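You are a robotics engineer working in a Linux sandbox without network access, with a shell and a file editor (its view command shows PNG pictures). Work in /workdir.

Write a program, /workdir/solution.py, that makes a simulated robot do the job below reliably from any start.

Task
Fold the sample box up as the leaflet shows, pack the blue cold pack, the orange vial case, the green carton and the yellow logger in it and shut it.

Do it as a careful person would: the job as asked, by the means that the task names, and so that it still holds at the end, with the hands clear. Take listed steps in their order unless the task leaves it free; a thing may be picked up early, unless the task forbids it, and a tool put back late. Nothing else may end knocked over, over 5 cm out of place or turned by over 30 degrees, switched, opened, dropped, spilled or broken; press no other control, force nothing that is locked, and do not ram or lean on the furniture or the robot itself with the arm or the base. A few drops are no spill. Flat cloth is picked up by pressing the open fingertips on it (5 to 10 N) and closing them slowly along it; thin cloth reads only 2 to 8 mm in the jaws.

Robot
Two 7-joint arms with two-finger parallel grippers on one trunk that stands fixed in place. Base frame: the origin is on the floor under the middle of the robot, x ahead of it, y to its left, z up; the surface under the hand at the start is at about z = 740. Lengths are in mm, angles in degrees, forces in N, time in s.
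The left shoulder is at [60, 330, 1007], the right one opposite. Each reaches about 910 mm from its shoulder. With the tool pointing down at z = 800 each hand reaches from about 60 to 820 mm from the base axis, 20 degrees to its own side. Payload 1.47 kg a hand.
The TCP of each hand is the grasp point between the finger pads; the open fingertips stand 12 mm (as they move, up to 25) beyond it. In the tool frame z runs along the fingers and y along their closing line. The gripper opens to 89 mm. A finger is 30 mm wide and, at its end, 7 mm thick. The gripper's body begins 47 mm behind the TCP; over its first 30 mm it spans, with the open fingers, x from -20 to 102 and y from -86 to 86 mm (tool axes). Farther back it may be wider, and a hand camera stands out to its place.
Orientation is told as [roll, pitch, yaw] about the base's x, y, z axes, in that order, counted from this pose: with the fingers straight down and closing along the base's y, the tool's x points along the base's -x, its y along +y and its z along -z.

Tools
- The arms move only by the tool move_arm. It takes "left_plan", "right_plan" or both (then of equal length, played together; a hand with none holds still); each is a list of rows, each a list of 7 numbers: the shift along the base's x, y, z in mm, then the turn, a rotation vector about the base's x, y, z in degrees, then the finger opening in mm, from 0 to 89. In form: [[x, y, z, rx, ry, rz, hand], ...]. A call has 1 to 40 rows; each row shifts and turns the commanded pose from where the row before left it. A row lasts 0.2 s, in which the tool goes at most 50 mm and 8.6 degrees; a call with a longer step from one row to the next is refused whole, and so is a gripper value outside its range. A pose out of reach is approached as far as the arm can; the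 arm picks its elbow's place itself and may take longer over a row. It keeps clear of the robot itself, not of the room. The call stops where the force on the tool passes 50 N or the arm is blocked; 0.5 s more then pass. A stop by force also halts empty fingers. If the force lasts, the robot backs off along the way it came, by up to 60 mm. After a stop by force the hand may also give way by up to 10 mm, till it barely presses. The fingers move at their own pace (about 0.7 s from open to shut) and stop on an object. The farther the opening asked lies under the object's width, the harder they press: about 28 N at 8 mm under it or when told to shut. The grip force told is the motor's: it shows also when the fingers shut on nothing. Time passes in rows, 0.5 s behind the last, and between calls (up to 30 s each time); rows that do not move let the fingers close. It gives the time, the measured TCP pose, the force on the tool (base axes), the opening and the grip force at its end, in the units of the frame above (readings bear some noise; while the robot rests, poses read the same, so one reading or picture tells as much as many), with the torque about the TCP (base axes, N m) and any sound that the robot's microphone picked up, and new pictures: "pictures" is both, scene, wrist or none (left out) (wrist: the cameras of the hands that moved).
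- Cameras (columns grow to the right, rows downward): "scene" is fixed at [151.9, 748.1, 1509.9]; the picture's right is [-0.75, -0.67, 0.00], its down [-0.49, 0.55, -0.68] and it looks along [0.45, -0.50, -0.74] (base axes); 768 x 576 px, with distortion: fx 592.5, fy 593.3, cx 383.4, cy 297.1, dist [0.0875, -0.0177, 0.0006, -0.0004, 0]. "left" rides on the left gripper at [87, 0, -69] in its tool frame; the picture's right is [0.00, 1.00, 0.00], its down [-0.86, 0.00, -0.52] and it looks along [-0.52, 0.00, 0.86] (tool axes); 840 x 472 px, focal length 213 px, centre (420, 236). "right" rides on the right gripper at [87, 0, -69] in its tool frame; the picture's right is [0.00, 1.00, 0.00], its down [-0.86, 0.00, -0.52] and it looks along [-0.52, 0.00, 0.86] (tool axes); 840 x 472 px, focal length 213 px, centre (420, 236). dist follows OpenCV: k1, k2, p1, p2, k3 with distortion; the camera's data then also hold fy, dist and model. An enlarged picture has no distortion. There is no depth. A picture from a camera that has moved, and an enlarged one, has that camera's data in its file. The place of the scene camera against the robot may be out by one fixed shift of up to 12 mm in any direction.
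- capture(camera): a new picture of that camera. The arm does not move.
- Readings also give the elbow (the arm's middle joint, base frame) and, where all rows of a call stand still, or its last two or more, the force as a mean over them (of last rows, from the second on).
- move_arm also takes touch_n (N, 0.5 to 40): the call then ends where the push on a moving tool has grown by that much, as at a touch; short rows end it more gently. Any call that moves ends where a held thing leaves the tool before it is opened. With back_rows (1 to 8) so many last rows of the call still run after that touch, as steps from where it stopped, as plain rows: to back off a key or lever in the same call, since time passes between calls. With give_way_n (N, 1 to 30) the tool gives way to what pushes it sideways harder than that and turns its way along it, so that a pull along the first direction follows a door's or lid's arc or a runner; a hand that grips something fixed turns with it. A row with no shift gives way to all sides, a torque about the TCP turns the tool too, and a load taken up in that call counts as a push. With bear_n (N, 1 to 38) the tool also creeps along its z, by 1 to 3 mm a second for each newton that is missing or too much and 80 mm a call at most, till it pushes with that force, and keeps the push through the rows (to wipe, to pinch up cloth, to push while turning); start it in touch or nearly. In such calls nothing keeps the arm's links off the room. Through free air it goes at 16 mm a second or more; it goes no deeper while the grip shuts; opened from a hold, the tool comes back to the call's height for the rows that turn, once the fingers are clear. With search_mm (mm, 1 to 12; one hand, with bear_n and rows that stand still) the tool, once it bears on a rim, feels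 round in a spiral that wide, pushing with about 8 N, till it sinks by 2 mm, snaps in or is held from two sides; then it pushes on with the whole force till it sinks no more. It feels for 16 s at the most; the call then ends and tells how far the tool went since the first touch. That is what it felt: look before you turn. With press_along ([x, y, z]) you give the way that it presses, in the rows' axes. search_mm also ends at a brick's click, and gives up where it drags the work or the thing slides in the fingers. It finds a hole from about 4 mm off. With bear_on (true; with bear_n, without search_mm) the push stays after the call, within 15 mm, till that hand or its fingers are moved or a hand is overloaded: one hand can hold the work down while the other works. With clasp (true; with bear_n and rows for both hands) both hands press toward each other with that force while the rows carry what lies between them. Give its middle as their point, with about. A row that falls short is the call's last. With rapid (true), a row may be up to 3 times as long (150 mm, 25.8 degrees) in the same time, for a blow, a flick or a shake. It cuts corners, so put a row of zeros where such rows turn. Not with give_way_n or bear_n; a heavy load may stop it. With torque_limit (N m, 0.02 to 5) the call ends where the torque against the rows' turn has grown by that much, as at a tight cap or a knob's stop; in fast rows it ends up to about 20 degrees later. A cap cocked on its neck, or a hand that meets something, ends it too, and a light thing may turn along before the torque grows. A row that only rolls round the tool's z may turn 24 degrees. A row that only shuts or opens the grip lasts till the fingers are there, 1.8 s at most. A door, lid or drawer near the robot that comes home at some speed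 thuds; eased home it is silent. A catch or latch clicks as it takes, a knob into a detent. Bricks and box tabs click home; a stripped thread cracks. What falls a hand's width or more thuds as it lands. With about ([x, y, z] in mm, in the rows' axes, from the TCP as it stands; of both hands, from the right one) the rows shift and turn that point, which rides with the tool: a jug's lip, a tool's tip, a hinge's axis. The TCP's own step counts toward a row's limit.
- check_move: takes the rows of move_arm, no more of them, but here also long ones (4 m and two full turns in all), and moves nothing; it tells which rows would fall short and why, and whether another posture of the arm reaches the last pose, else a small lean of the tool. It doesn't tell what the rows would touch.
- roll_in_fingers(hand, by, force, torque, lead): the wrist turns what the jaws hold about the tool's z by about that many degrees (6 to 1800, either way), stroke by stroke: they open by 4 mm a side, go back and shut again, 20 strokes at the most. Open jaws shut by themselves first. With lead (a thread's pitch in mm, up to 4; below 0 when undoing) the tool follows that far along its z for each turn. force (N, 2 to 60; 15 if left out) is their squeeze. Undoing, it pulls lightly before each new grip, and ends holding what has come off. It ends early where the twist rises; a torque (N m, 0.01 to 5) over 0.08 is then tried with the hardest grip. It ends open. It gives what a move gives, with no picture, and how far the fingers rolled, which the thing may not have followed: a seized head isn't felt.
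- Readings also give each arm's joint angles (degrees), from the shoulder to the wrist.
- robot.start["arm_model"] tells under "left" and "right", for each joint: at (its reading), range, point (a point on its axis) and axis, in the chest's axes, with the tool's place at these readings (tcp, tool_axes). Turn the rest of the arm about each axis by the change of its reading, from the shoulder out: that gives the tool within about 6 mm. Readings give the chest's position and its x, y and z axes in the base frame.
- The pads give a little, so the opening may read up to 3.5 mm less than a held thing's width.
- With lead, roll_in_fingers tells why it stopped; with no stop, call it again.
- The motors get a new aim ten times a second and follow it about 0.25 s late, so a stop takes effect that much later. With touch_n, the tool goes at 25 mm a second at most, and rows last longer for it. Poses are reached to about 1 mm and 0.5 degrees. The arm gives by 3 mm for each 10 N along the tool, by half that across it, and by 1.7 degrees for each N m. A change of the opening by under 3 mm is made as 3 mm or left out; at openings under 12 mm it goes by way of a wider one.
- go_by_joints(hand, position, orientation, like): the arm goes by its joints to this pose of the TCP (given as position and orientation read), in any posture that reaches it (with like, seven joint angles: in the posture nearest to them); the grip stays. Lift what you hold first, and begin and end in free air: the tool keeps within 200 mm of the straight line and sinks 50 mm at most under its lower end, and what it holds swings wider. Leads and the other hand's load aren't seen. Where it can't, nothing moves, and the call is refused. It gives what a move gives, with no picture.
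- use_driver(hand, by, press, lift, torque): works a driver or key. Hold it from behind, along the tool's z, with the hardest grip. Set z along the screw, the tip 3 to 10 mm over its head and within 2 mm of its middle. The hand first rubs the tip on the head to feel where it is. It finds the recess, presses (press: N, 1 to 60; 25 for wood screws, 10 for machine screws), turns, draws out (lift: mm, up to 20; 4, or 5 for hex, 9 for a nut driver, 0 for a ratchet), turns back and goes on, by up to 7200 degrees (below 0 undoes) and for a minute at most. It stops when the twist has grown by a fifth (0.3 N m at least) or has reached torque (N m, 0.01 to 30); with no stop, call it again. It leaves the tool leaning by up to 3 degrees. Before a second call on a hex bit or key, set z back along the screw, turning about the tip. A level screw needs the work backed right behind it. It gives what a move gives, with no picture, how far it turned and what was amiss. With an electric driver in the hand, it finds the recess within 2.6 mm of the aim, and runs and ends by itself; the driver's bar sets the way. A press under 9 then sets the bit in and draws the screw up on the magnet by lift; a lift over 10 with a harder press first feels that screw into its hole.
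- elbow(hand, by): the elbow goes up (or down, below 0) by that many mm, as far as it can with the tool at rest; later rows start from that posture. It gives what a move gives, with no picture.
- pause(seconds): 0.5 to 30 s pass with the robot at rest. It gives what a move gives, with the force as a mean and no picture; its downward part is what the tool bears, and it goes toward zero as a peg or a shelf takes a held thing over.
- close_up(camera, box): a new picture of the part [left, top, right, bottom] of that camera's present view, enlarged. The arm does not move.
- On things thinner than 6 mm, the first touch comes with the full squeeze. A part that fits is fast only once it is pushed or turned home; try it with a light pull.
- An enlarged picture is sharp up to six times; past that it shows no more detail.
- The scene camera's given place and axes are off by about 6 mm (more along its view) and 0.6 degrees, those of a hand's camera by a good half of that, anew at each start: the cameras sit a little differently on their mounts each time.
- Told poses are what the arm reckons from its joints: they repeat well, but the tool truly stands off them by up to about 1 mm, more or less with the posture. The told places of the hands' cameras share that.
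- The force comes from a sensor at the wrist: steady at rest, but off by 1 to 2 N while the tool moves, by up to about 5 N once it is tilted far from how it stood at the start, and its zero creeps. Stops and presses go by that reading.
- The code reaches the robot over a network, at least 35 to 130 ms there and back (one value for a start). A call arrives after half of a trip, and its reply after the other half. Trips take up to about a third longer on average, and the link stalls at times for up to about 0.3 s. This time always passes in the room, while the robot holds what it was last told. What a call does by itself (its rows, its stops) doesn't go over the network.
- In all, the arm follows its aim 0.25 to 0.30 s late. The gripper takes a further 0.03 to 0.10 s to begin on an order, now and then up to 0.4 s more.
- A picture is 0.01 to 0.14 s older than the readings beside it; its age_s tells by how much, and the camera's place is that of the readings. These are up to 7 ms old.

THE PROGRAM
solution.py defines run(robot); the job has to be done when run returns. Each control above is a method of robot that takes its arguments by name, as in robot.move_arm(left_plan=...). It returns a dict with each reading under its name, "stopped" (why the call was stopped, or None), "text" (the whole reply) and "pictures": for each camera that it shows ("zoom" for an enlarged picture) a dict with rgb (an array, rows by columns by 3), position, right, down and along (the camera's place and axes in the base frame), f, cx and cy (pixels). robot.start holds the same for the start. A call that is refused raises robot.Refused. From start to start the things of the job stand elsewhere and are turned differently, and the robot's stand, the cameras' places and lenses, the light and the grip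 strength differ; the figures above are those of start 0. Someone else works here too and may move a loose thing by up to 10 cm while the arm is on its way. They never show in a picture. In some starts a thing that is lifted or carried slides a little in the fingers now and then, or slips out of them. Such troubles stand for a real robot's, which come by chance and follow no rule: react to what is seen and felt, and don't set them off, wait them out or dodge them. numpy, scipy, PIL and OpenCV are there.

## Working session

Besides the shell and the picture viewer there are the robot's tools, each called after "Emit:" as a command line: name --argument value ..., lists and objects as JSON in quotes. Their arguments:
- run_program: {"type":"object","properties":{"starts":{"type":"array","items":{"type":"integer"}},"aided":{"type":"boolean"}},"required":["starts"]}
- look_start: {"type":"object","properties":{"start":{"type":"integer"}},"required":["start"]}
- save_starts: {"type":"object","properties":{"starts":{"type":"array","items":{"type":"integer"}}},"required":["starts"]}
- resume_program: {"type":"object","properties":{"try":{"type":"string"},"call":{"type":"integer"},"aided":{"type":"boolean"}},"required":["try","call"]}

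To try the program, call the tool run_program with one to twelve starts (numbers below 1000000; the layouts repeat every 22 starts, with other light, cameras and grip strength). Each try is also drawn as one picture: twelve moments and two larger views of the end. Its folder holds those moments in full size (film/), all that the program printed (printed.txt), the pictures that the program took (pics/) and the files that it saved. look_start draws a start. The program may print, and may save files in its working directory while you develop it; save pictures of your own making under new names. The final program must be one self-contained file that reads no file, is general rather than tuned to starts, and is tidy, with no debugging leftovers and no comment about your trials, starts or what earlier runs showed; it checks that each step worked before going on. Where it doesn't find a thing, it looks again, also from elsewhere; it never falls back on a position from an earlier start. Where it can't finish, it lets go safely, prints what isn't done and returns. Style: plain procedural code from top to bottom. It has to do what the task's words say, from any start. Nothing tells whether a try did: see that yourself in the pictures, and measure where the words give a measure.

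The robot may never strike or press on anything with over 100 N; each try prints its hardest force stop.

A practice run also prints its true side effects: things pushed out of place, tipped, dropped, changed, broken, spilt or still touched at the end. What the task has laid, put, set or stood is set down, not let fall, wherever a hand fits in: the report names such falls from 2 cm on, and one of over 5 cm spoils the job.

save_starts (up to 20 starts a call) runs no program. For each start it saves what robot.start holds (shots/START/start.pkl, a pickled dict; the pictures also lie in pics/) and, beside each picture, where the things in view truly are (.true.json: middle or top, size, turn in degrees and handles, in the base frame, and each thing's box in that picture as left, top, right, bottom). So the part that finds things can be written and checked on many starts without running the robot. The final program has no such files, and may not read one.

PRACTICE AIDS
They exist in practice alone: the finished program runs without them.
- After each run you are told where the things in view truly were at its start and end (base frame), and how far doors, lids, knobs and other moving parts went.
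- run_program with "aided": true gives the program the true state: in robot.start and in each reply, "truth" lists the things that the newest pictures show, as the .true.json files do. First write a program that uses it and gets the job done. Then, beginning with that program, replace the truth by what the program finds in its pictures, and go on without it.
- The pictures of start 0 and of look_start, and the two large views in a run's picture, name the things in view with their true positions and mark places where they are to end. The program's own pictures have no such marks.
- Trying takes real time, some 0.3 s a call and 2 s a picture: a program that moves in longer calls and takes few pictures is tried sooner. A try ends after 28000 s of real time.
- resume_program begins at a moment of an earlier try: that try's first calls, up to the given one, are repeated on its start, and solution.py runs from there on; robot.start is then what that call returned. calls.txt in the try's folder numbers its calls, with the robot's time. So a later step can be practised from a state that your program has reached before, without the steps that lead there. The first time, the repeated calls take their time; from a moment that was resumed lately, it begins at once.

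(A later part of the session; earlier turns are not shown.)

Emit:
run_program --starts '[231,232,233,234,235,236,237,238,239,240,241,248]' --aided false

```text
start 231: the program ran to its end; ended at 778 s after 388 calls; force stops 0; side effects: none; picture: runs/103_start231/film.png
truly, at the start (base frame, mm): sample box middle [650.0, 103.0, 741.0], turned 34.0 degrees; blue cold pack middle [496.0, -368.0, 750.0], turned -47.0 degrees; sample box inside top [649.0, 104.0, 743.0], turned 34.0 degrees; orange vial case middle [490.0, -168.0, 751.0], turned -170.0 degrees; green carton middle [783.0, -329.0, 751.0], turned -160.0 degrees; yellow logger middle [721.0, -183.0, 749.0], turned -2.0 degrees; sample box left back ear middle [484.0, 121.0, 741.0], turned to 0.0 degrees (shut 90.0, open 0.0); sample box left front ear middle [604.0, -58.0, 741.0], turned to -0.0 degrees (shut 90.0, open 0.0); sample box left side middle [544.0, 31.0, 741.0], turned to 0.0 degrees (shut 90.0, open 0.0); sample box left lid wing middle [433.0, 215.0, 741.0], turned to 0.0 degrees (shut 90.0, open 0.0); sample box back wall middle [590.0, 193.0, 741.0], turned to -0.0 degrees (shut 90.0, open 0.0); sample box lid middle [532.0, 278.0, 741.0], turned to -0.0 degrees (shut 90.0, open 0.0); sample box inner wall middle [743.0, -36.0, 741.0], turned to -0.0 degrees (shut 90.0, open 0.0); sample box lid flap middle [477.0, 360.0, 741.0], turned to 0.0 degrees (shut 90.0, open 0.0); sample box wall top middle [727.0, -12.0, 741.0], turned to -0.0 degrees (shut 90.0, open 0.0); sample box front wall middle [710.0, 13.0, 741.0], turned to -0.0 degrees (shut 90.0, open 0.0)
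truly, at the end (base frame, mm): sample box middle [518.0, 92.0, 741.0], turned 1.0 degrees; sample box inside top [518.0, 94.0, 743.0], turned 1.0 degrees; green carton middle [476.0, 61.0, 754.0], turned -179.0 degrees; yellow logger middle [563.0, 128.0, 752.0], turned -89.0 degrees; sample box wall top middle [519.0, 14.0, 794.0], turned to 92.8 degrees (shut 90.0, open 0.0); sample box front wall middle [519.0, 11.0, 768.0], turned to 89.5 degrees (shut 90.0, open 0.0); sample box inner wall middle [519.0, 18.0, 768.0], turned to 86.4 degrees (shut 90.0, open 0.0); sample box lid flap middle [519.0, 22.0, 769.0], turned to 86.3 degrees (shut 90.0, open 0.0); sample box right front ear middle [591.0, 15.0, 768.0], turned to 89.6 degrees (shut 90.0, open 0.0); sample box lid middle [518.0, 99.0, 793.0], turned to 93.5 degrees (shut 90.0, open 0.0); sample box left lid wing middle [424.0, 95.0, 773.0], turned to 100.1 degrees (shut 90.0, open 0.0); sample box left side middle [416.0, 91.0, 768.0], turned to 89.8 degrees (shut 90.0, open 0.0); sample box right lid wing middle [613.0, 98.0, 772.0], turned to 94.4 degrees (shut 90.0, open 0.0); sample box right side middle [619.0, 94.0, 768.0], turned to 90.0 degrees (shut 90.0, open 0.0); sample box left back ear middle [444.0, 170.0, 768.0], turned to 89.5 degrees (shut 90.0, open 0.0); sample box back wall middle [516.0, 175.0, 768.0], turned to 87.7 degrees (shut 90.0, open 0.0)
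truly, parts that move: sample box left back ear turns from 90 (shut) to 0 (open) degrees: 0 at the start, -66.2 to 159.5 on the way, 89.5 at the end; sample box left front ear turns from 90 (shut) to 0 (open) degrees: -0 at the start, -66.3 to 160.6 on the way, 89.6 at the end; sample box left side turns from 90 (shut) to 0 (open) degrees: 0 at the start, 0 to 157.1 on the way, 89.8 at the end; sample box left lid wing turns from 90 (shut) to 0 (open) degrees: 0 at the start, -0.4 to 168.1 on the way, 100.1 at the end; sample box back wall turns from 90 (shut) to 0 (open) degrees: -0 at the start, -0.1 to 90.6 on the way, 87.7 at the end; sample box lid turns from 90 (shut) to 0 (open) degrees: -0 at the start, -0.1 to 93.5 on the way, 93.5 at the end; sample box inner wall turns from 90 (shut) to 0 (open) degrees: -0 at the start, -0 to 108.7 on the way, 86.4 at the end; sample box lid flap turns from 90 (shut) to 0 (open) degrees: 0 at the start, 0 to 106.3 on the way, 86.3 at the end
The box is folded, packed and shut.

start 232: the program ran to its end; ended at 701 s after 348 calls; force stops 0; side effects: none; picture: runs/103_start232/film.png
truly, at the start (base frame, mm): sample box middle [644.0, 158.0, 741.0], turned 12.0 degrees; blue cold pack middle [471.0, -207.0, 750.0], turned 90.0 degrees; sample box inside top [644.0, 160.0, 743.0], turned 12.0 degrees; orange vial case middle [582.0, -134.0, 751.0], turned 67.0 degrees; green carton middle [674.0, -107.0, 751.0], turned -29.0 degrees; yellow logger middle [719.0, -210.0, 749.0], turned 161.0 degrees; sample box left back ear middle [497.0, 236.0, 741.0], turned to 0.0 degrees (shut 90.0, open 0.0); sample box left side middle [519.0, 131.0, 741.0], turned to 0.0 degrees (shut 90.0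, open 0.0); sample box left lid wing middle [485.0, 343.0, 741.0], turned to 0.0 degrees (shut 90.0, open 0.0); sample box back wall middle [622.0, 264.0, 741.0], turned to -0.0 degrees (shut 90.0, open 0.0); sample box left front ear middle [542.0, 26.0, 741.0], turned to -0.0 degrees (shut 90.0, open 0.0); sample box lid middle [600.0, 365.0, 741.0], turned to 0.0 degrees (shut 90.0, open 0.0); sample box front wall middle [667.0, 52.0, 741.0], turned to -0.0 degrees (shut 90.0, open 0.0); sample box wall top middle [673.0, 23.0, 741.0], turned to -0.0 degrees (shut 90.0, open 0.0); sample box lid flap middle [580.0, 461.0, 741.0], turned to 0.0 degrees (shut 90.0, open 0.0); sample box right back ear middle [747.0, 290.0, 741.0], turned to 0.0 degrees (shut 90.0, open 0.0)
truly, at the end (base frame, mm): sample box middle [524.0, 98.0, 741.0], turned -1.0 degrees; sample box inside top [524.0, 100.0, 743.0], turned -1.0 degrees; green carton middle [481.0, 70.0, 754.0], turned -1.0 degrees; yellow logger middle [569.0, 134.0, 752.0], turned 89.0 degrees; sample box wall top middle [522.0, 20.0, 794.0], turned to 92.3 degrees (shut 90.0, open 0.0); sample box front wall middle [522.0, 16.0, 768.0], turned to 89.5 degrees (shut 90.0, open 0.0); sample box inner wall middle [522.0, 23.0, 768.0], turned to 86.9 degrees (shut 90.0, open 0.0); sample box lid flap middle [522.0, 28.0, 771.0], turned to 86.9 degrees (shut 90.0, open 0.0); sample box right front ear middle [594.0, 18.0, 768.0], turned to 89.6 degrees (shut 90.0, open 0.0); sample box lid middle [524.0, 105.0, 794.0], turned to 92.9 degrees (shut 90.0, open 0.0); sample box left lid wing middle [430.0, 104.0, 774.0], turned to 99.5 degrees (shut 90.0, open 0.0); sample box left side middle [423.0, 100.0, 768.0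], turned to 90.1 degrees (shut 90.0, open 0.0); sample box right lid wing middle [620.0, 100.0, 773.0], turned to 94.3 degrees (shut 90.0, open 0.0); sample box right side middle [625.0, 96.0, 768.0], turned to 90.1 degrees (shut 90.0, open 0.0); sample box left back ear middle [454.0, 178.0, 768.0], turned to 89.5 degrees (shut 90.0, open 0.0); sample box back wall middle [526.0, 181.0, 768.0], turned to 87.7 degrees (shut 90.0, open 0.0)
truly, parts that move: sample box left back ear turns from 90 (shut) to 0 (open) degrees: 0 at the start, -60.3 to 157.7 on the way, 89.5 at the end; sample box left side turns from 90 (shut) to 0 (open) degrees: 0 at the start, 0 to 155.3 on the way, 90.1 at the end; sample box left lid wing turns from 90 (shut) to 0 (open) degrees: 0 at the start, -0.2 to 167.1 on the way, 99.5 at the end; sample box back wall turns from 90 (shut) to 0 (open) degrees: -0 at the start, -0.4 to 90.5 on the way, 87.7 at the end; sample box left front ear turns from 90 (shut) to 0 (open) degrees: -0 at the start, -60.3 to 161.3 on the way, 89.6 at the end; sample box lid turns from 90 (shut) to 0 (open) degrees: 0 at the start, -0.1 to 92.9 on the way, 92.9 at the end; sample box front wall turns from 90 (shut) to 0 (open) degrees: -0 at the start, -0 to 90.6 on the way, 89.5 at the end; sample box wall top turns from 90 (shut) to 0 (open) degrees: -0 at the start, -0 to 98 on the way, 92.3 at the end
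The box is folded, packed and shut.

start 233: the program ran to its end; ended at 707 s after 350 calls; force stops 0; side effects: none; picture: runs/103_start233/film.png
truly, at the start (base frame, mm): sample box middle [614.0, 238.0, 741.0], turned 6.0 degrees; blue cold pack middle [632.0, -161.0, 750.0], turned 133.0 degrees; sample box inside top [614.0, 240.0, 743.0], turned 6.0 degrees; orange vial case middle [637.0, -349.0, 751.0], turned 85.0 degrees; green carton middle [784.0, -194.0, 751.0], turned 6.0 degrees; yellow logger middle [604.0, -51.0, 749.0], turned -58.0 degrees; sample box left side middle [487.0, 224.0, 741.0], turned to 0.0 degrees (shut 90.0, open 0.0); sample box left front ear middle [499.0, 117.0, 741.0], turned to -0.0 degrees (shut 90.0, open 0.0); sample box left back ear middle [476.0, 331.0, 741.0], turned to 0.0 degrees (shut 90.0, open 0.0); sample box front wall middle [626.0, 130.0, 741.0], turned to -0.0 degrees (shut 90.0, open 0.0); sample box inner wall middle [632.0, 72.0, 741.0], turned to -0.0 degrees (shut 90.0, open 0.0); sample box wall top middle [629.0, 101.0, 741.0], turned to -0.0 degrees (shut 90.0, open 0.0); sample box back wall middle [603.0, 346.0, 741.0], turned to -0.0 degrees (shut 90.0, open 0.0); sample box left lid wing middle [475.0, 439.0, 741.0], turned to 0.0 degrees (shut 90.0, open 0.0); sample box lid middle [592.0, 448.0, 741.0], turned to 0.0 degrees (shut 90.0, open 0.0)
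truly, at the end (base frame, mm): sample box middle [524.0, 99.0, 741.0], turned 0.0 degrees; blue cold pack middle [482.0, 131.0, 753.0], turned -179.0 degrees; sample box inside top [524.0, 100.0, 743.0], turned 0.0 degrees; orange vial case middle [566.0, 73.0, 754.0], turned 1.0 degrees; green carton middle [481.0, 68.0, 754.0], turned 0.0 degrees; sample box wall top middle [524.0, 20.0, 794.0], turned to 92.8 degrees (shut 90.0, open 0.0); sample box front wall middle [524.0, 17.0, 768.0], turned to 89.5 degrees (shut 90.0, open 0.0); sample box inner wall middle [524.0, 24.0, 768.0], turned to 86.4 degrees (shut 90.0, open 0.0); sample box lid flap middle [524.0, 29.0, 771.0], turned to 86.8 degrees (shut 90.0, open 0.0); sample box lid middle [524.0, 106.0, 794.0], turned to 92.9 degrees (shut 90.0, open 0.0); sample box left lid wing middle [430.0, 102.0, 773.0], turned to 99.1 degrees (shut 90.0, open 0.0); sample box left side middle [422.0, 98.0, 768.0], turned to 90.2 degrees (shut 90.0, open 0.0); sample box right lid wing middle [618.0, 104.0, 773.0], turned to 96.2 degrees (shut 90.0, open 0.0); sample box right side middle [625.0, 100.0, 768.0], turned to 90.2 degrees (shut 90.0, open 0.0); sample box left back ear middle [451.0, 177.0, 768.0], turned to 89.5 degrees (shut 90.0, open 0.0); sample box back wall middle [523.0, 181.0, 768.0], turned to 87.7 degrees (shut 90.0, open 0.0)
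truly, parts that move: sample box left side turns from 90 (shut) to 0 (open) degrees: 0 at the start, 0 to 157.6 on the way, 90.2 at the end; sample box left front ear turns from 90 (shut) to 0 (open) degrees: -0 at the start, -68.1 to 158.8 on the way, 89.6 at the end; sample box left back ear turns from 90 (shut) to 0 (open) degrees: 0 at the start, -68 to 160.1 on the way, 89.5 at the end; sample box front wall turns from 90 (shut) to 0 (open) degrees: -0 at the start, -0 to 90.6 on the way, 89.5 at the end; sample box inner wall turns from 90 (shut) to 0 (open) degrees: -0 at the start, -0 to 108.9 on the way, 86.4 at the end; sample box wall top turns from 90 (shut) to 0 (open) degrees: -0 at the start, -0 to 98.3 on the way, 92.8 at the end; sample box back wall turns from 90 (shut) to 0 (open) degrees: -0 at the start, -0.5 to 90.5 on the way, 87.7 at the end; sample box left lid wing turns from 90 (shut) to 0 (open) degrees: 0 at the start, -0.4 to 166.7 on the way, 99.1 at the end
The box is folded, packed and shut.

start 234: the program ran to its end; ended at 758 s after 372 calls; force stops 0; side effects: none; picture: runs/103_start234/film.png
truly, at the start (base frame, mm): sample box middle [596.0, 205.0, 741.0], turned 24.0 degrees; blue cold pack middle [560.0, -101.0, 750.0], turned -107.0 degrees; sample box inside top [595.0, 206.0, 743.0], turned 24.0 degrees; orange vial case middle [777.0, -74.0, 751.0], turned -134.0 degrees; green carton middle [457.0, -140.0, 751.0], turned -46.0 degrees; yellow logger middle [673.0, -67.0, 749.0], turned 120.0 degrees; sample box left back ear middle [435.0, 249.0, 741.0], turned to 0.0 degrees (shut 90.0, open 0.0); sample box left side middle [479.0, 152.0, 741.0], turned to 0.0 degrees (shut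 90.0, open 0.0); sample box left front ear middle [524.0, 54.0, 741.0], turned to -0.0 degrees (shut 90.0, open 0.0); sample box left lid wing middle [400.0, 351.0, 741.0], turned to 0.0 degrees (shut 90.0, open 0.0); sample box back wall middle [551.0, 303.0, 741.0], turned to -0.0 degrees (shut 90.0, open 0.0); sample box inner wall middle [666.0, 52.0, 741.0], turned to -0.0 degrees (shut 90.0, open 0.0); sample box lid middle [509.0, 397.0, 741.0], turned to 0.0 degrees (shut 90.0, open 0.0); sample box wall top middle [653.0, 79.0, 741.0], turned to -0.0 degrees (shut 90.0, open 0.0); sample box front wall middle [641.0, 106.0, 741.0], turned to -0.0 degrees (shut 90.0, open 0.0); sample box lid flap middle [468.0, 487.0, 741.0], turned to 0.0 degrees (shut 90.0, open 0.0)
truly, at the end (base frame, mm): sample box middle [520.0, 102.0, 741.0], turned -1.0 degrees; sample box inside top [520.0, 103.0, 743.0], turned -1.0 degrees; orange vial case middle [562.0, 74.0, 754.0], turned 179.0 degrees; yellow logger middle [566.0, 137.0, 752.0], turned 89.0 degrees; sample box wall top middle [519.0, 23.0, 794.0], turned to 92.6 degrees (shut 90.0, open 0.0); sample box front wall middle [519.0, 20.0, 768.0], turned to 89.5 degrees (shut 90.0, open 0.0); sample box inner wall middle [519.0, 27.0, 768.0], turned to 86.7 degrees (shut 90.0, open 0.0); sample box lid flap middle [519.0, 32.0, 768.0], turned to 86.2 degrees (shut 90.0, open 0.0); sample box right front ear middle [591.0, 22.0, 768.0], turned to 89.6 degrees (shut 90.0, open 0.0); sample box lid middle [520.0, 109.0, 793.0], turned to 93.6 degrees (shut 90.0, open 0.0); sample box left lid wing middle [427.0, 107.0, 772.0], turned to 100.1 degrees (shut 90.0, open 0.0); sample box left side middle [419.0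, 103.0, 768.0], turned to 90.1 degrees (shut 90.0, open 0.0); sample box right lid wing middle [615.0, 104.0, 772.0], turned to 96.1 degrees (shut 90.0, open 0.0); sample box right side middle [622.0, 100.0, 768.0], turned to 89.9 degrees (shut 90.0, open 0.0); sample box left back ear middle [449.0, 181.0, 768.0], turned to 90.6 degrees (shut 90.0, open 0.0); sample box back wall middle [521.0, 184.0, 768.0], turned to 87.8 degrees (shut 90.0, open 0.0)
truly, parts that move: sample box left back ear turns from 90 (shut) to 0 (open) degrees: 0 at the start, -61.8 to 159.2 on the way, 90.6 at the end; sample box left side turns from 90 (shut) to 0 (open) degrees: 0 at the start, 0 to 155.7 on the way, 90.1 at the end; sample box left front ear turns from 90 (shut) to 0 (open) degrees: -0 at the start, -61.8 to 159.8 on the way, 89.6 at the end; sample box left lid wing turns from 90 (shut) to 0 (open) degrees: 0 at the start, 0 to 167.9 on the way, 100.1 at the end; sample box back wall turns from 90 (shut) to 0 (open) degrees: -0 at the start, -0.3 to 90.5 on the way, 87.8 at the end; sample box inner wall turns from 90 (shut) to 0 (open) degrees: -0 at the start, -0 to 109.6 on the way, 86.7 at the end; sample box lid turns from 90 (shut) to 0 (open) degrees: 0 at the start, -0.3 to 93.6 on the way, 93.6 at the end; sample box wall top turns from 90 (shut) to 0 (open) degrees: -0 at the start, -0 to 98.1 on the way, 92.6 at the end
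The box is folded, packed and shut.

start 235: the program ran to its end; ended at 750 s after 357 calls; force stops 0; side effects: none; picture: runs/103_start235/film.png
truly, at the start (base frame, mm): sample box middle [618.0, 61.0, 741.0], turned 14.0 degrees; blue cold pack middle [573.0, -275.0, 750.0], turned -154.0 degrees; sample box inside top [618.0, 62.0, 743.0], turned 14.0 degrees; orange vial case middle [832.0, -109.0, 751.0], turned 53.0 degrees; green carton middle [712.0, -212.0, 751.0], turned -51.0 degrees; yellow logger middle [678.0, -340.0, 749.0], turned -115.0 degrees; sample box left back ear middle [468.0, 134.0, 741.0], turned to 0.0 degrees (shut 90.0, open 0.0); sample box left side middle [494.0, 30.0, 741.0], turned to 0.0 degrees (shut 90.0, open 0.0); sample box back wall middle [592.0, 166.0, 741.0], turned to -0.0 degrees (shut 90.0, open 0.0); sample box left lid wing middle [453.0, 241.0, 741.0], turned to 0.0 degrees (shut 90.0, open 0.0); sample box left front ear middle [520.0, -74.0, 741.0], turned to -0.0 degrees (shut 90.0, open 0.0); sample box lid middle [568.0, 266.0, 741.0], turned to 0.0 degrees (shut 90.0, open 0.0); sample box front wall middle [644.0, -44.0, 741.0], turned to -0.0 degrees (shut 90.0, open 0.0); sample box wall top middle [652.0, -73.0, 741.0], turned to -0.0 degrees (shut 90.0, open 0.0); sample box inner wall middle [659.0, -102.0, 741.0], turned to -0.0 degrees (shut 90.0, open 0.0); sample box right back ear middle [717.0, 196.0, 741.0], turned to 0.0 degrees (shut 90.0, open 0.0)
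truly, at the end (base frame, mm): sample box middle [524.0, 97.0, 741.0], turned 0.0 degrees; blue cold pack middle [484.0, 128.0, 753.0], turned -180.0 degrees; sample box inside top [524.0, 98.0, 743.0], turned 0.0 degrees; green carton middle [480.0, 66.0, 754.0], turned 0.0 degrees; yellow logger middle [568.0, 133.0, 752.0], turned -89.0 degrees; sample box wall top middle [524.0, 18.0, 794.0], turned to 93.0 degrees (shut 90.0, open 0.0); sample box front wall middle [524.0, 15.0, 768.0], turned to 89.5 degrees (shut 90.0, open 0.0); sample box inner wall middle [524.0, 22.0, 768.0], turned to 86.3 degrees (shut 90.0, open 0.0); sample box lid flap middle [524.0, 26.0, 772.0], turned to 87.3 degrees (shut 90.0, open 0.0); sample box lid middle [524.0, 104.0, 794.0], turned to 92.4 degrees (shut 90.0, open 0.0); sample box left lid wing middle [430.0, 100.0, 774.0], turned to 99.3 degrees (shut 90.0, open 0.0); sample box left side middle [422.0, 96.0, 768.0], turned to 90.1 degrees (shut 90.0, open 0.0); sample box right lid wing middle [619.0, 101.0, 774.0], turned to 95.1 degrees (shut 90.0, open 0.0); sample box right side middle [625.0, 97.0, 768.0], turned to 90.0 degrees (shut 90.0, open 0.0); sample box left back ear middle [451.0, 175.0, 768.0], turned to 89.5 degrees (shut 90.0, open 0.0); sample box back wall middle [523.0, 179.0, 768.0], turned to 87.7 degrees (shut 90.0, open 0.0)
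truly, parts that move: sample box left back ear turns from 90 (shut) to 0 (open) degrees: 0 at the start, -64.2 to 158 on the way, 89.5 at the end; sample box left side turns from 90 (shut) to 0 (open) degrees: 0 at the start, 0 to 156.5 on the way, 90.1 at the end; sample box back wall turns from 90 (shut) to 0 (open) degrees: -0 at the start, -0.3 to 90.5 on the way, 87.7 at the end; sample box left lid wing turns from 90 (shut) to 0 (open) degrees: 0 at the start, -0.9 to 166.7 on the way, 99.3 at the end; sample box left front ear turns from 90 (shut) to 0 (open) degrees: -0 at the start, -64.3 to 158.8 on the way, 89.6 at the end; sample box lid turns from 90 (shut) to 0 (open) degrees: 0 at the start, -0.2 to 92.4 on the way, 92.4 at the end; sample box front wall turns from 90 (shut) to 0 (open) degrees: -0 at the start, -0 to 90.6 on the way, 89.5 at the end; sample box wall top turns from 90 (shut) to 0 (open) degrees: -0 at the start, -0 to 98.3 on the way, 93 at the end
The box is folded, packed and shut.

start 236: the program ran to its end; ended at 769 s after 376 calls; force stops 0; side effects: none; picture: runs/103_start236/film.png
truly, at the start (base frame, mm): sample box middle [579.0, 56.0, 741.0], turned -31.0 degrees; blue cold pack middle [673.0, -195.0, 750.0], turned -113.0 degrees; sample box inside top [579.0, 57.0, 743.0], turned -31.0 degrees; orange vial case middle [776.0, -221.0, 751.0], turned -175.0 degrees; green carton middle [776.0, -100.0, 751.0], turned -72.0 degrees; yellow logger middle [524.0, -207.0, 749.0], turned -61.0 degrees; sample box left side middle [468.0, 121.0, 741.0], turned to 0.0 degrees (shut 90.0, open 0.0); sample box left front ear middle [414.0, 29.0, 741.0], turned to -0.0 degrees (shut 90.0,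 open 0.0); sample box left back ear middle [524.0, 214.0, 741.0], turned to 0.0 degrees (shut 90.0, open 0.0); sample box front wall middle [523.0, -37.0, 741.0], turned to -0.0 degrees (shut 90.0, open 0.0); sample box wall top middle [508.0, -63.0, 741.0], turned to -0.0 degrees (shut 90.0, open 0.0); sample box inner wall middle [493.0, -88.0, 741.0], turned to -0.0 degrees (shut 90.0, open 0.0); sample box back wall middle [634.0, 149.0, 741.0], turned to -0.0 degrees (shut 90.0, open 0.0); sample box left lid wing middle [587.0, 300.0, 741.0], turned to 0.0 degrees (shut 90.0, open 0.0); sample box right side middle [689.0, -10.0, 741.0], turned to 0.0 degrees (shut 90.0, open 0.0); sample box right front ear middle [634.0, -102.0, 741.0], turned to -0.0 degrees (shut 90.0, open 0.0)
truly, at the end (base frame, mm): sample box middle [525.0, 100.0, 741.0], turned 1.0 degrees; blue cold pack middle [485.0, 131.0, 753.0], turned -178.0 degrees; sample box inside top [525.0, 102.0, 743.0], turned 1.0 degrees; orange vial case middle [568.0, 75.0, 754.0], turned -179.0 degrees; green carton middle [482.0, 68.0, 754.0], turned 1.0 degrees; sample box wall top middle [527.0, 21.0, 794.0], turned to 92.8 degrees (shut 90.0, open 0.0); sample box front wall middle [527.0, 18.0, 768.0], turned to 89.5 degrees (shut 90.0, open 0.0); sample box inner wall middle [527.0, 25.0, 768.0], turned to 86.5 degrees (shut 90.0, open 0.0); sample box lid flap middle [527.0, 30.0, 769.0], turned to 86.4 degrees (shut 90.0, open 0.0); sample box lid middle [525.0, 107.0, 793.0], turned to 93.4 degrees (shut 90.0, open 0.0); sample box left lid wing middle [432.0, 102.0, 773.0], turned to 100.9 degrees (shut 90.0, open 0.0); sample box left side middle [424.0, 98.0, 768.0], turned to 90.5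 degrees (shut 90.0, open 0.0); sample box right lid wing middle [620.0, 106.0, 772.0], turned to 95.1 degrees (shut 90.0, open 0.0); sample box right side middle [627.0, 102.0, 768.0], turned to 90.0 degrees (shut 90.0, open 0.0); sample box left back ear middle [452.0, 177.0, 768.0], turned to 90.2 degrees (shut 90.0, open 0.0); sample box back wall middle [524.0, 182.0, 768.0], turned to 87.8 degrees (shut 90.0, open 0.0)
truly, parts that move: sample box left side turns from 90 (shut) to 0 (open) degrees: 0 at the start, 0 to 157.6 on the way, 90.5 at the end; sample box left front ear turns from 90 (shut) to 0 (open) degrees: -0 at the start, -68.1 to 158 on the way, 89.6 at the end; sample box left back ear turns from 90 (shut) to 0 (open) degrees: 0 at the start, -68 to 158.7 on the way, 90.2 at the end; sample box front wall turns from 90 (shut) to 0 (open) degrees: -0 at the start, -0.1 to 90.6 on the way, 89.5 at the end; sample box wall top turns from 90 (shut) to 0 (open) degrees: -0 at the start, -0 to 97.9 on the way, 92.8 at the end; sample box inner wall turns from 90 (shut) to 0 (open) degrees: -0 at the start, -0 to 109.5 on the way, 86.5 at the end; sample box back wall turns from 90 (shut) to 0 (open) degrees: -0 at the start, -0.4 to 90.5 on the way, 87.8 at the end; sample box left lid wing turns from 90 (shut) to 0 (open) degrees: 0 at the start, -0.2 to 169.3 on the way, 100.9 at the end
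The box is folded, packed and shut.

start 237: the program ran to its end; ended at 771 s after 394 calls; force stops 0; side effects: none; picture: runs/103_start237/film.png
truly, at the start (base frame, mm): sample box middle [562.0, 330.0, 741.0], turned 0.0 degrees; blue cold pack middle [593.0, 0.0, 750.0], turned -107.0 degrees; sample box inside top [562.0, 332.0, 743.0], turned 0.0 degrees; orange vial case middle [475.0, -64.0, 751.0], turned 23.0 degrees; green carton middle [747.0, 14.0, 751.0], turned 145.0 degrees; yellow logger middle [715.0, -94.0, 749.0], turned 125.0 degrees; sample box left front ear middle [435.0, 222.0, 741.0], turned to -0.0 degrees (shut 90.0, open 0.0); sample box left side middle [434.0, 330.0, 741.0], turned to 0.0 degrees (shut 90.0, open 0.0); sample box front wall middle [563.0, 222.0, 741.0], turned to -0.0 degrees (shut 90.0, open 0.0); sample box wall top middle [563.0, 192.0, 741.0], turned to -0.0 degrees (shut 90.0, open 0.0); sample box inner wall middle [563.0, 163.0, 741.0], turned to -0.0 degrees (shut 90.0, open 0.0); sample box left back ear middle [433.0, 437.0, 741.0], turned to 0.0 degrees (shut 90.0, open 0.0); sample box back wall middle [561.0, 439.0, 741.0], turned to -0.0 degrees (shut 90.0, open 0.0); sample box right front ear middle [691.0, 224.0, 741.0], turned to -0.0 degrees (shut 90.0, open 0.0); sample box right side middle [690.0, 331.0, 741.0], turned to 0.0 degrees (shut 90.0, open 0.0); sample box left lid wing middle [443.0, 544.0, 741.0], turned to 0.0 degrees (shut 90.0, open 0.0)
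truly, at the end (base frame, mm): sample box middle [522.0, 101.0, 741.0], turned 0.0 degrees; sample box inside top [522.0, 103.0, 743.0], turned 0.0 degrees; green carton middle [480.0, 71.0, 754.0], turned 180.0 degrees; yellow logger middle [567.0, 137.0, 752.0], turned 91.0 degrees; sample box wall top middle [523.0, 23.0, 794.0], turned to 92.8 degrees (shut 90.0, open 0.0); sample box front wall middle [523.0, 19.0, 768.0], turned to 89.5 degrees (shut 90.0, open 0.0); sample box inner wall middle [523.0, 26.0, 768.0], turned to 86.4 degrees (shut 90.0, open 0.0); sample box lid flap middle [523.0, 31.0, 772.0], turned to 87.3 degrees (shut 90.0, open 0.0); sample box right front ear middle [595.0, 23.0, 768.0], turned to 89.6 degrees (shut 90.0, open 0.0); sample box lid middle [522.0, 108.0, 794.0], turned to 92.4 degrees (shut 90.0, open 0.0); sample box left lid wing middle [428.0, 104.0, 774.0], turned to 98.3 degrees (shut 90.0, open 0.0); sample box left side middle [421.0, 100.0, 768.0], turned to 89.8 degrees (shut 90.0, open 0.0); sample box right lid wing middle [618.0, 106.0, 774.0], turned to 93.9 degrees (shut 90.0, open 0.0); sample box right side middle [624.0, 102.0, 768.0], turned to 90.0 degrees (shut 90.0, open 0.0); sample box left back ear middle [449.0, 179.0, 768.0], turned to 89.5 degrees (shut 90.0, open 0.0); sample box back wall middle [522.0, 184.0, 768.0], turned to 87.6 degrees (shut 90.0, open 0.0)
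truly, parts that move: sample box left front ear turns from 90 (shut) to 0 (open) degrees: -0 at the start, -64.6 to 159.8 on the way, 89.6 at the end; sample box left side turns from 90 (shut) to 0 (open) degrees: 0 at the start, 0 to 156.6 on the way, 89.8 at the end; sample box front wall turns from 90 (shut) to 0 (open) degrees: -0 at the start, -0.1 to 90.6 on the way, 89.5 at the end; sample box wall top turns from 90 (shut) to 0 (open) degrees: -0 at the start, -0 to 98.3 on the way, 92.8 at the end; sample box inner wall turns from 90 (shut) to 0 (open) degrees: -0 at the start, -0 to 108.8 on the way, 86.4 at the end; sample box left back ear turns from 90 (shut) to 0 (open) degrees: 0 at the start, -64.6 to 158.5 on the way, 89.5 at the end; sample box back wall turns from 90 (shut) to 0 (open) degrees: -0 at the start, -0.1 to 90.5 on the way, 87.6 at the end; sample box right front ear turns from 90 (shut) to 0 (open) degrees: -0 at the start, -53.2 to 158.3 on the way, 89.6 at the end
The box is folded, packed and shut.

start 238: the program ran to its end; ended at 707 s after 352 calls; force stops 0; side effects: none; picture: runs/103_start238/film.png
truly, at the start (base frame, mm): sample box middle [639.0, 51.0, 741.0], turned 29.0 degrees; blue cold pack middle [565.0, -183.0, 750.0], turned -19.0 degrees; sample box inside top [638.0, 53.0, 743.0], turned 29.0 degrees; orange vial case middle [515.0, -317.0, 751.0], turned -120.0 degrees; green carton middle [734.0, -221.0, 751.0], turned 93.0 degrees; yellow logger middle [616.0, -257.0, 749.0], turned 88.0 degrees; sample box left back ear middle [475.0, 83.0, 741.0], turned to 0.0 degrees (shut 90.0, open 0.0); sample box left side middle [527.0, -11.0, 741.0], turned to 0.0 degrees (shut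 90.0, open 0.0); sample box left lid wing middle [432.0, 182.0, 741.0], turned to 0.0 degrees (shut 90.0, open 0.0); sample box back wall middle [586.0, 146.0, 741.0], turned to -0.0 degrees (shut 90.0, open 0.0); sample box lid middle [536.0, 236.0, 741.0], turned to 0.0 degrees (shut 90.0, open 0.0); sample box left front ear middle [579.0, -105.0, 741.0], turned to -0.0 degrees (shut 90.0, open 0.0); sample box lid flap middle [489.0, 322.0, 741.0], turned to 0.0 degrees (shut 90.0, open 0.0); sample box front wall middle [691.0, -43.0, 741.0], turned to -0.0 degrees (shut 90.0, open 0.0); sample box right back ear middle [699.0, 208.0, 741.0], turned to 0.0 degrees (shut 90.0, open 0.0); sample box wall top middle [706.0, -69.0, 741.0], turned to -0.0 degrees (shut 90.0, open 0.0)
truly, at the end (base frame, mm): sample box middle [522.0, 102.0, 741.0], turned 2.0 degrees; blue cold pack middle [480.0, 133.0, 753.0], turned 2.0 degrees; sample box inside top [522.0, 104.0, 743.0], turned 2.0 degrees; green carton middle [478.0, 72.0, 754.0], turned 2.0 degrees; yellow logger middle [564.0, 141.0, 752.0], turned 92.0 degrees; sample box wall top middle [524.0, 24.0, 794.0], turned to 92.6 degrees (shut 90.0, open 0.0); sample box front wall middle [524.0, 21.0, 768.0], turned to 89.5 degrees (shut 90.0, open 0.0); sample box inner wall middle [524.0, 28.0, 768.0], turned to 86.7 degrees (shut 90.0, open 0.0); sample box lid flap middle [524.0, 32.0, 770.0], turned to 86.6 degrees (shut 90.0, open 0.0); sample box lid middle [522.0, 109.0, 793.0], turned to 93.1 degrees (shut 90.0, open 0.0); sample box left lid wing middle [428.0, 104.0, 773.0], turned to 98.9 degrees (shut 90.0, open 0.0); sample box left side middle [421.0, 100.0, 768.0], turned to 90.6 degrees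 (shut 90.0, open 0.0); sample box right lid wing middle [617.0, 109.0, 773.0], turned to 95.3 degrees (shut 90.0, open 0.0); sample box right side middle [623.0, 105.0, 768.0], turned to 90.8 degrees (shut 90.0, open 0.0); sample box left back ear middle [448.0, 179.0, 768.0], turned to 89.5 degrees (shut 90.0, open 0.0); sample box back wall middle [520.0, 185.0, 768.0], turned to 87.7 degrees (shut 90.0, open 0.0)
truly, parts that move: sample box left back ear turns from 90 (shut) to 0 (open) degrees: 0 at the start, -68.4 to 158.9 on the way, 89.5 at the end; sample box left side turns from 90 (shut) to 0 (open) degrees: 0 at the start, 0 to 157.8 on the way, 90.6 at the end; sample box left lid wing turns from 90 (shut) to 0 (open) degrees: 0 at the start, 0 to 166.4 on the way, 98.9 at the end; sample box back wall turns from 90 (shut) to 0 (open) degrees: -0 at the start, -0.5 to 90.5 on the way, 87.7 at the end; sample box lid turns from 90 (shut) to 0 (open) degrees: 0 at the start, -0.3 to 93.1 on the way, 93.1 at the end; sample box left front ear turns from 90 (shut) to 0 (open) degrees: -0 at the start, -68.4 to 158.5 on the way, 89.6 at the end; sample box lid flap turns from 90 (shut) to 0 (open) degrees: 0 at the start, 0 to 107.6 on the way, 86.6 at the end; sample box front wall turns from 90 (shut) to 0 (open) degrees: -0 at the start, -0 to 90.6 on the way, 89.5 at the end
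The box is folded, packed and shut.

start 239: the program ran to its end; ended at 734 s after 358 calls; force stops 0; side effects: none; picture: runs/103_start239/film.png
truly, at the start (base frame, mm): sample box middle [496.0, 255.0, 741.0], turned -2.0 degrees; blue cold pack middle [653.0, -217.0, 750.0], turned 114.0 degrees; sample box inside top [496.0, 257.0, 743.0], turned -2.0 degrees; orange vial case middle [599.0, -128.0, 751.0], turned -174.0 degrees; green carton middle [547.0, -43.0, 751.0], turned -107.0 degrees; yellow logger middle [797.0, -39.0, 749.0], turned -59.0 degrees; sample box left side middle [368.0, 258.0, 741.0], turned to -0.0 degrees (shut 90.0, open 0.0); sample box left front ear middle [365.0, 151.0, 741.0], turned to -0.0 degrees (shut 90.0, open 0.0); sample box left back ear middle [371.0, 366.0, 741.0], turned to 0.0 degrees (shut 90.0, open 0.0); sample box front wall middle [493.0, 147.0, 741.0], turned to -0.0 degrees (shut 90.0, open 0.0); sample box wall top middle [492.0, 117.0, 741.0], turned to -0.0 degrees (shut 90.0, open 0.0); sample box back wall middle [499.0, 363.0, 741.0], turned to -0.0 degrees (shut 90.0, open 0.0); sample box inner wall middle [491.0, 87.0, 741.0], turned to -0.0 degrees (shut 90.0, open 0.0); sample box right side middle [624.0, 251.0, 741.0], turned to 0.0 degrees (shut 90.0, open 0.0); sample box left lid wing middle [384.0, 473.0, 741.0], turned to 0.0 degrees (shut 90.0, open 0.0); sample box right front ear middle [621.0, 144.0, 741.0], turned to -0.0 degrees (shut 90.0, open 0.0)
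truly, at the end (base frame, mm): sample box middle [525.0, 95.0, 741.0], turned -1.0 degrees; blue cold pack middle [485.0, 127.0, 753.0], turned 179.0 degrees; sample box inside top [525.0, 96.0, 743.0], turned -1.0 degrees; orange vial case middle [569.0, 68.0, 754.0], turned 179.0 degrees; sample box wall top middle [523.0, 16.0, 794.0], turned to 92.5 degrees (shut 90.0, open 0.0); sample box front wall middle [523.0, 13.0, 768.0], turned to 89.5 degrees (shut 90.0, open 0.0); sample box inner wall middle [523.0, 20.0, 768.0], turned to 86.8 degrees (shut 90.0, open 0.0); sample box lid flap middle [523.0, 24.0, 770.0], turned to 86.6 degrees (shut 90.0, open 0.0); sample box lid middle [525.0, 102.0, 793.0], turned to 93.1 degrees (shut 90.0, open 0.0); sample box left lid wing middle [431.0, 100.0, 773.0], turned to 99.5 degrees (shut 90.0, open 0.0); sample box left side middle [423.0, 96.0, 768.0], turned to 90.4 degrees (shut 90.0, open 0.0); sample box right lid wing middle [620.0, 97.0, 773.0], turned to 96.0 degrees (shut 90.0, open 0.0); sample box right side middle [626.0, 93.0, 768.0], turned to 90.5 degrees (shut 90.0, open 0.0); sample box left back ear middle [454.0, 174.0, 768.0], turned to 89.5 degrees (shut 90.0, open 0.0); sample box back wall middle [526.0, 177.0, 768.0], turned to 87.7 degrees (shut 90.0, open 0.0); sample box right back ear middle [598.0, 172.0, 768.0], turned to 89.5 degrees (shut 90.0, open 0.0)
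truly, parts that move: sample box left side turns from 90 (shut) to 0 (open) degrees: -0 at the start, -0 to 156.7 on the way, 90.4 at the end; sample box left front ear turns from 90 (shut) to 0 (open) degrees: -0 at the start, -64.8 to 157.7 on the way, 89.6 at the end; sample box left back ear turns from 90 (shut) to 0 (open) degrees: 0 at the start, -64.8 to 158.5 on the way, 89.5 at the end; sample box front wall turns from 90 (shut) to 0 (open) degrees: -0 at the start, -0.1 to 90.6 on the way, 89.5 at the end; sample box wall top turns from 90 (shut) to 0 (open) degrees: -0 at the start, -0 to 98.4 on the way, 92.5 at the end; sample box back wall turns from 90 (shut) to 0 (open) degrees: -0 at the start, -0.3 to 90.5 on the way, 87.7 at the end; sample box inner wall turns from 90 (shut) to 0 (open) degrees: -0 at the start, -0 to 109.1 on the way, 86.8 at the end; sample box right side turns from 90 (shut) to 0 (open) degrees: 0 at the start, 0 to 157.8 on the way, 90.5 at the end
The box is folded, packed and shut.

start 240: the program ran to its end; ended at 801 s after 412 calls; force stops 0; side effects: none; picture: runs/103_start240/film.png
truly, at the start (base frame, mm): sample box middle [588.0, 303.0, 741.0], turned 10.0 degrees; blue cold pack middle [577.0, -222.0, 750.0], turned 157.0 degrees; sample box inside top [587.0, 305.0, 743.0], turned 10.0 degrees; orange vial case middle [549.0, -61.0, 751.0], turned 87.0 degrees; green carton middle [790.0, -34.0, 751.0], turned 134.0 degrees; yellow logger middle [635.0, -71.0, 749.0], turned -16.0 degrees; sample box left front ear middle [480.0, 176.0, 741.0], turned to -0.0 degrees (shut 90.0, open 0.0); sample box left side middle [461.0, 282.0, 741.0], turned to 0.0 degrees (shut 90.0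, open 0.0); sample box left back ear middle [443.0, 388.0, 741.0], turned to 0.0 degrees (shut 90.0, open 0.0); sample box front wall middle [606.0, 197.0, 741.0], turned to -0.0 degrees (shut 90.0, open 0.0); sample box wall top middle [611.0, 167.0, 741.0], turned to -0.0 degrees (shut 90.0, open 0.0); sample box inner wall middle [616.0, 138.0, 741.0], turned to -0.0 degrees (shut 90.0, open 0.0); sample box back wall middle [569.0, 410.0, 741.0], turned to -0.0 degrees (shut 90.0, open 0.0); sample box left lid wing middle [436.0, 495.0, 741.0], turned to 0.0 degrees (shut 90.0, open 0.0)
truly, at the end (base frame, mm): sample box middle [521.0, 100.0, 741.0], turned 0.0 degrees; blue cold pack middle [480.0, 131.0, 753.0], turned 0.0 degrees; sample box inside top [521.0, 101.0, 743.0], turned 0.0 degrees; green carton middle [478.0, 70.0, 754.0], turned -179.0 degrees; yellow logger middle [564.0, 137.0, 752.0], turned -90.0 degrees; sample box wall top middle [521.0, 21.0, 794.0], turned to 92.5 degrees (shut 90.0, open 0.0); sample box front wall middle [521.0, 18.0, 768.0], turned to 89.5 degrees (shut 90.0, open 0.0); sample box inner wall middle [521.0, 25.0, 768.0], turned to 86.8 degrees (shut 90.0, open 0.0); sample box lid flap middle [521.0, 30.0, 772.0], turned to 87.2 degrees (shut 90.0, open 0.0); sample box right front ear middle [593.0, 21.0, 768.0], turned to 89.6 degrees (shut 90.0, open 0.0); sample box lid middle [521.0, 107.0, 794.0], turned to 92.6 degrees (shut 90.0, open 0.0); sample box left lid wing middle [427.0, 103.0, 774.0], turned to 98.9 degrees (shut 90.0, open 0.0); sample box left side middle [419.0, 100.0, 768.0], turned to 90.0 degrees (shut 90.0, open 0.0); sample box right lid wing middle [616.0, 104.0, 774.0], turned to 95.1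 degrees (shut 90.0, open 0.0); sample box right side middle [622.0, 100.0, 768.0], turned to 90.0 degrees (shut 90.0, open 0.0); sample box left back ear middle [449.0, 178.0, 768.0], turned to 89.5 degrees (shut 90.0, open 0.0)
truly, parts that move: sample box left front ear turns from 90 (shut) to 0 (open) degrees: -0 at the start, -63.6 to 160.2 on the way, 89.6 at the end; sample box left side turns from 90 (shut) to 0 (open) degrees: 0 at the start, 0 to 156.3 on the way, 90 at the end; sample box left back ear turns from 90 (shut) to 0 (open) degrees: 0 at the start, -63.5 to 159.6 on the way, 89.5 at the end; sample box front wall turns from 90 (shut) to 0 (open) degrees: -0 at the start, -0 to 90.6 on the way, 89.5 at the end; sample box wall top turns from 90 (shut) to 0 (open) degrees: -0 at the start, -0 to 98.4 on the way, 92.5 at the end; sample box inner wall turns from 90 (shut) to 0 (open) degrees: -0 at the start, -0 to 109.7 on the way, 86.8 at the end; sample box back wall turns from 90 (shut) to 0 (open) degrees: -0 at the start, -0.4 to 90.5 on the way, 87.6 at the end; sample box left lid wing turns from 90 (shut) to 0 (open) degrees: 0 at the start, 0 to 166.1 on the way, 98.9 at the end
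The box is folded, packed and shut.

start 241: the program ran to its end; ended at 669 s after 339 calls; force stops 0; side effects: none; picture: runs/103_start241/film.png
truly, at the start (base frame, mm): sample box middle [596.0, 174.0, 741.0], turned 11.0 degrees; blue cold pack middle [674.0, -272.0, 750.0], turned -163.0 degrees; sample box inside top [596.0, 175.0, 743.0], turned 11.0 degrees; orange vial case middle [546.0, -273.0, 751.0], turned -143.0 degrees; green carton middle [720.0, -128.0, 751.0], turned -102.0 degrees; yellow logger middle [566.0, -105.0, 749.0], turned 54.0 degrees; sample box left side middle [470.0, 148.0, 741.0], turned to 0.0 degrees (shut 90.0, open 0.0); sample box left back ear middle [449.0, 254.0, 741.0], turned to 0.0 degrees (shut 90.0, open 0.0); sample box left front ear middle [492.0, 43.0, 741.0], turned to -0.0 degrees (shut 90.0, open 0.0); sample box back wall middle [575.0, 280.0, 741.0], turned to -0.0 degrees (shut 90.0, open 0.0); sample box left lid wing middle [439.0, 361.0, 741.0], turned to 0.0 degrees (shut 90.0, open 0.0); sample box front wall middle [617.0, 67.0, 741.0], turned to -0.0 degrees (shut 90.0, open 0.0); sample box inner wall middle [629.0, 9.0, 741.0], turned to -0.0 degrees (shut 90.0, open 0.0); sample box wall top middle [623.0, 38.0, 741.0], turned to -0.0 degrees (shut 90.0, open 0.0); sample box lid middle [554.0, 381.0, 741.0], turned to 0.0 degrees (shut 90.0, open 0.0); sample box right side middle [722.0, 199.0, 741.0], turned to 0.0 degrees (shut 90.0, open 0.0)
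truly, at the end (base frame, mm): sample box middle [521.0, 99.0, 741.0], turned -1.0 degrees; blue cold pack middle [482.0, 131.0, 753.0], turned 179.0 degrees; sample box inside top [521.0, 101.0, 743.0], turned -1.0 degrees; orange vial case middle [560.0, 73.0, 754.0], turned 179.0 degrees; green carton middle [479.0, 71.0, 754.0], turned 179.0 degrees; sample box wall top middle [520.0, 21.0, 794.0], turned to 92.6 degrees (shut 90.0, open 0.0); sample box front wall middle [520.0, 17.0, 768.0], turned to 89.5 degrees (shut 90.0, open 0.0); sample box inner wall middle [520.0, 24.0, 768.0], turned to 86.6 degrees (shut 90.0, open 0.0); sample box lid flap middle [520.0, 29.0, 770.0], turned to 86.6 degrees (shut 90.0, open 0.0); sample box right front ear middle [592.0, 20.0, 768.0], turned to 89.6 degrees (shut 90.0, open 0.0); sample box lid middle [521.0, 106.0, 793.0], turned to 93.2 degrees (shut 90.0, open 0.0); sample box left lid wing middle [428.0, 105.0, 773.0], turned to 99.8 degrees (shut 90.0, open 0.0); sample box left side middle [420.0, 101.0, 768.0], turned to 89.9 degrees (shut 90.0, open 0.0); sample box right lid wing middle [617.0, 102.0, 773.0], turned to 94.9 degrees (shut 90.0, open 0.0); sample box right side middle [623.0, 98.0, 768.0], turned to 90.0 degrees (shut 90.0, open 0.0); sample box left back ear middle [450.0, 179.0, 768.0], turned to 89.5 degrees (shut 90.0, open 0.0)
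truly, parts that move: sample box left side turns from 90 (shut) to 0 (open) degrees: 0 at the start, 0 to 156.4 on the way, 89.9 at the end; sample box left back ear turns from 90 (shut) to 0 (open) degrees: 0 at the start, -64 to 158.7 on the way, 89.5 at the end; sample box left front ear turns from 90 (shut) to 0 (open) degrees: -0 at the start, -64 to 160 on the way, 89.6 at the end; sample box back wall turns from 90 (shut) to 0 (open) degrees: -0 at the start, -0.5 to 90.5 on the way, 87.7 at the end; sample box left lid wing turns from 90 (shut) to 0 (open) degrees: 0 at the start, 0 to 167.6 on the way, 99.8 at the end; sample box front wall turns from 90 (shut) to 0 (open) degrees: -0 at the start, -0 to 90.6 on the way, 89.5 at the end; sample box inner wall turns from 90 (shut) to 0 (open) degrees: -0 at the start, -0 to 109.3 on the way, 86.6 at the end; sample box wall top turns from 90 (shut) to 0 (open) degrees: -0 at the start, -0 to 98.1 on the way, 92.6 at the end
The box is folded, packed and shut.

start 248: the program ran to its end; ended at 755 s after 377 calls; force stops 0; side effects: none; picture: runs/103_start248/film.png
truly, at the start (base frame, mm): sample box middle [602.0, 100.0, 741.0], turned -9.0 degrees; blue cold pack middle [828.0, -143.0, 750.0], turned 28.0 degrees; sample box inside top [602.0, 102.0, 743.0], turned -9.0 degrees; orange vial case middle [685.0, -290.0, 751.0], turned -59.0 degrees; green carton middle [605.0, -155.0, 751.0], turned -139.0 degrees; yellow logger middle [840.0, -252.0, 749.0], turned 118.0 degrees; sample box left side middle [475.0, 119.0, 741.0], turned to 0.0 degrees (shut 90.0, open 0.0); sample box left front ear middle [459.0, 13.0, 741.0], turned to -0.0 degrees (shut 90.0,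 open 0.0); sample box inner wall middle [576.0, -66.0, 741.0], turned to -0.0 degrees (shut 90.0, open 0.0); sample box left back ear middle [491.0, 226.0, 741.0], turned to 0.0 degrees (shut 90.0, open 0.0); sample box wall top middle [581.0, -37.0, 741.0], turned to -0.0 degrees (shut 90.0, open 0.0); sample box front wall middle [585.0, -7.0, 741.0], turned to -0.0 degrees (shut 90.0, open 0.0); sample box back wall middle [618.0, 207.0, 741.0], turned to -0.0 degrees (shut 90.0, open 0.0); sample box left lid wing middle [518.0, 330.0, 741.0], turned to 0.0 degrees (shut 90.0, open 0.0); sample box right front ear middle [712.0, -26.0, 741.0], turned to -0.0 degrees (shut 90.0, open 0.0)
truly, at the end (base frame, mm): sample box middle [547.0, 81.0, 741.0], turned 1.0 degrees; blue cold pack middle [505.0, 112.0, 753.0], turned 1.0 degrees; sample box inside top [547.0, 82.0, 743.0], turned 1.0 degrees; orange vial case middle [589.0, 56.0, 754.0], turned 0.0 degrees; yellow logger middle [591.0, 117.0, 752.0], turned 90.0 degrees; sample box wall top middle [548.0, 2.0, 794.0], turned to 92.4 degrees (shut 90.0, open 0.0); sample box front wall middle [548.0, -1.0, 768.0], turned to 89.5 degrees (shut 90.0, open 0.0); sample box inner wall middle [548.0, 6.0, 768.0], turned to 86.8 degrees (shut 90.0, open 0.0); sample box lid flap middle [548.0, 10.0, 769.0], turned to 86.2 degrees (shut 90.0, open 0.0); sample box lid middle [547.0, 88.0, 793.0], turned to 93.5 degrees (shut 90.0, open 0.0); sample box left lid wing middle [453.0, 84.0, 772.0], turned to 98.6 degrees (shut 90.0, open 0.0); sample box left side middle [446.0, 80.0, 768.0], turned to 90.3 degrees (shut 90.0, open 0.0); sample box right lid wing middle [643.0, 86.0, 772.0], turned to 94.2 degrees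 (shut 90.0, open 0.0); sample box right side middle [649.0, 81.0, 768.0], turned to 90.1 degrees (shut 90.0, open 0.0); sample box left back ear middle [475.0, 158.0, 768.0], turned to 89.5 degrees (shut 90.0, open 0.0); sample box back wall middle [547.0, 163.0, 768.0], turned to 87.7 degrees (shut 90.0, open 0.0)
truly, parts that move: sample box left side turns from 90 (shut) to 0 (open) degrees: 0 at the start, 0 to 156.3 on the way, 90.3 at the end; sample box left front ear turns from 90 (shut) to 0 (open) degrees: -0 at the start, -63.6 to 159.4 on the way, 89.6 at the end; sample box inner wall turns from 90 (shut) to 0 (open) degrees: -0 at the start, -0 to 108.8 on the way, 86.8 at the end; sample box left back ear turns from 90 (shut) to 0 (open) degrees: 0 at the start, -63.5 to 158.6 on the way, 89.5 at the end; sample box wall top turns from 90 (shut) to 0 (open) degrees: -0 at the start, -0 to 98.3 on the way, 92.4 at the end; sample box front wall turns from 90 (shut) to 0 (open) degrees: -0 at the start, -0 to 90.5 on the way, 89.5 at the end; sample box back wall turns from 90 (shut) to 0 (open) degrees: -0 at the start, -0.3 to 90.5 on the way, 87.7 at the end; sample box left lid wing turns from 90 (shut) to 0 (open) degrees: 0 at the start, -1.2 to 166 on the way, 98.6 at the end
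The box is folded, packed and shut.
```

```bash
cd /workdir && cmp solution.py dev/clean_103.py && echo same; cat tmp/ev.py; python3 tmp/ev.py 103; python3 - <<'EOF'
import glob, cv2, numpy as np
for name, idx in (('packed', -4), ('shut', -1)):
    tiles = []
    for d in sorted(glob.glob('/workdir/runs/103_*')):
        f = sorted(glob.glob(d + '/pics/*_right.png'))[idx]
        im = cv2.imread(f)[0:400, 140:700]
        im = cv2.resize(im, (392, 280), interpolation=cv2.INTER_AREA)
        cv2.putText(im, d[-3:], (5, 22), 0, 0.7, (255, 255, 255), 2)
        tiles.append(im)
    cv2.imwrite(f'/workdir/tmp/{name}.png', np.vstack([np.hstack(tiles[i:i + 4]) for i in (0, 4, 8)]))
EOF
```

```text
same
import glob,cv2,numpy as np,json,re,sys
ds=sorted(glob.glob(f'/workdir/runs/{sys.argv[1]}_*'),key=lambda d:int(d.split('start')[-1]))
out=[]
for d in ds:
    calls=[l.split() for l in open(d+'/calls.txt')]
    caps=[(int(c[0]),float(c[1])) for c in calls if c[3]=='capture']
    q=[f for f in sorted(glob.glob(d+'/pics/*.png'),key=lambda f:int(f.split('/')[-1].split('_')[0])) if not f.split('/')[-1].startswith('000')]
    assert len(q)==len(caps),(len(q),len(caps))
    H=[json.load(open(f[:-3]+'json'))['position'][2]-740 if 'right' in f else 0 for f in q]
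    for i in range(6,len(q)):
        if 275<H[i]<288:
            k=i-1 if not 217<H[i-1]<224 or i<12 else i-2
            print(d.split('_')[-1],'search at call',caps[i][0],'t',caps[i][1],'calls since look',caps[k+1][0]-caps[k][0], 'h',round(H[k]))
            for f in (q[k],q[i+1]):
                im=cv2.resize(cv2.imread(f)[0:400,120:720],None,fx=.6,fy=.6); cv2.putText(im,d.split('_')[-1]+' '+f.split('/')[-1],(4,16),0,.5,(255,255,255),1); out.append(im)
while len(out)%4: out.append(out[0]*0)
cv2.imwrite('/workdir/tmp/a.png',np.vstack([np.hstack(out[i:i+4]) for i in range(0,len(out),4)]))
start231 search at call 18 t 45.1 calls since look 3 h 321
start234 search at call 27 t 58.8 calls since look 9 h 195
start240 search at call 274 t 559.0 calls since look 10 h 174
start240 search at call 323 t 635.9 calls since look 9 h 175
start248 search at call 288 t 583.2 calls since look 8 h 174
```

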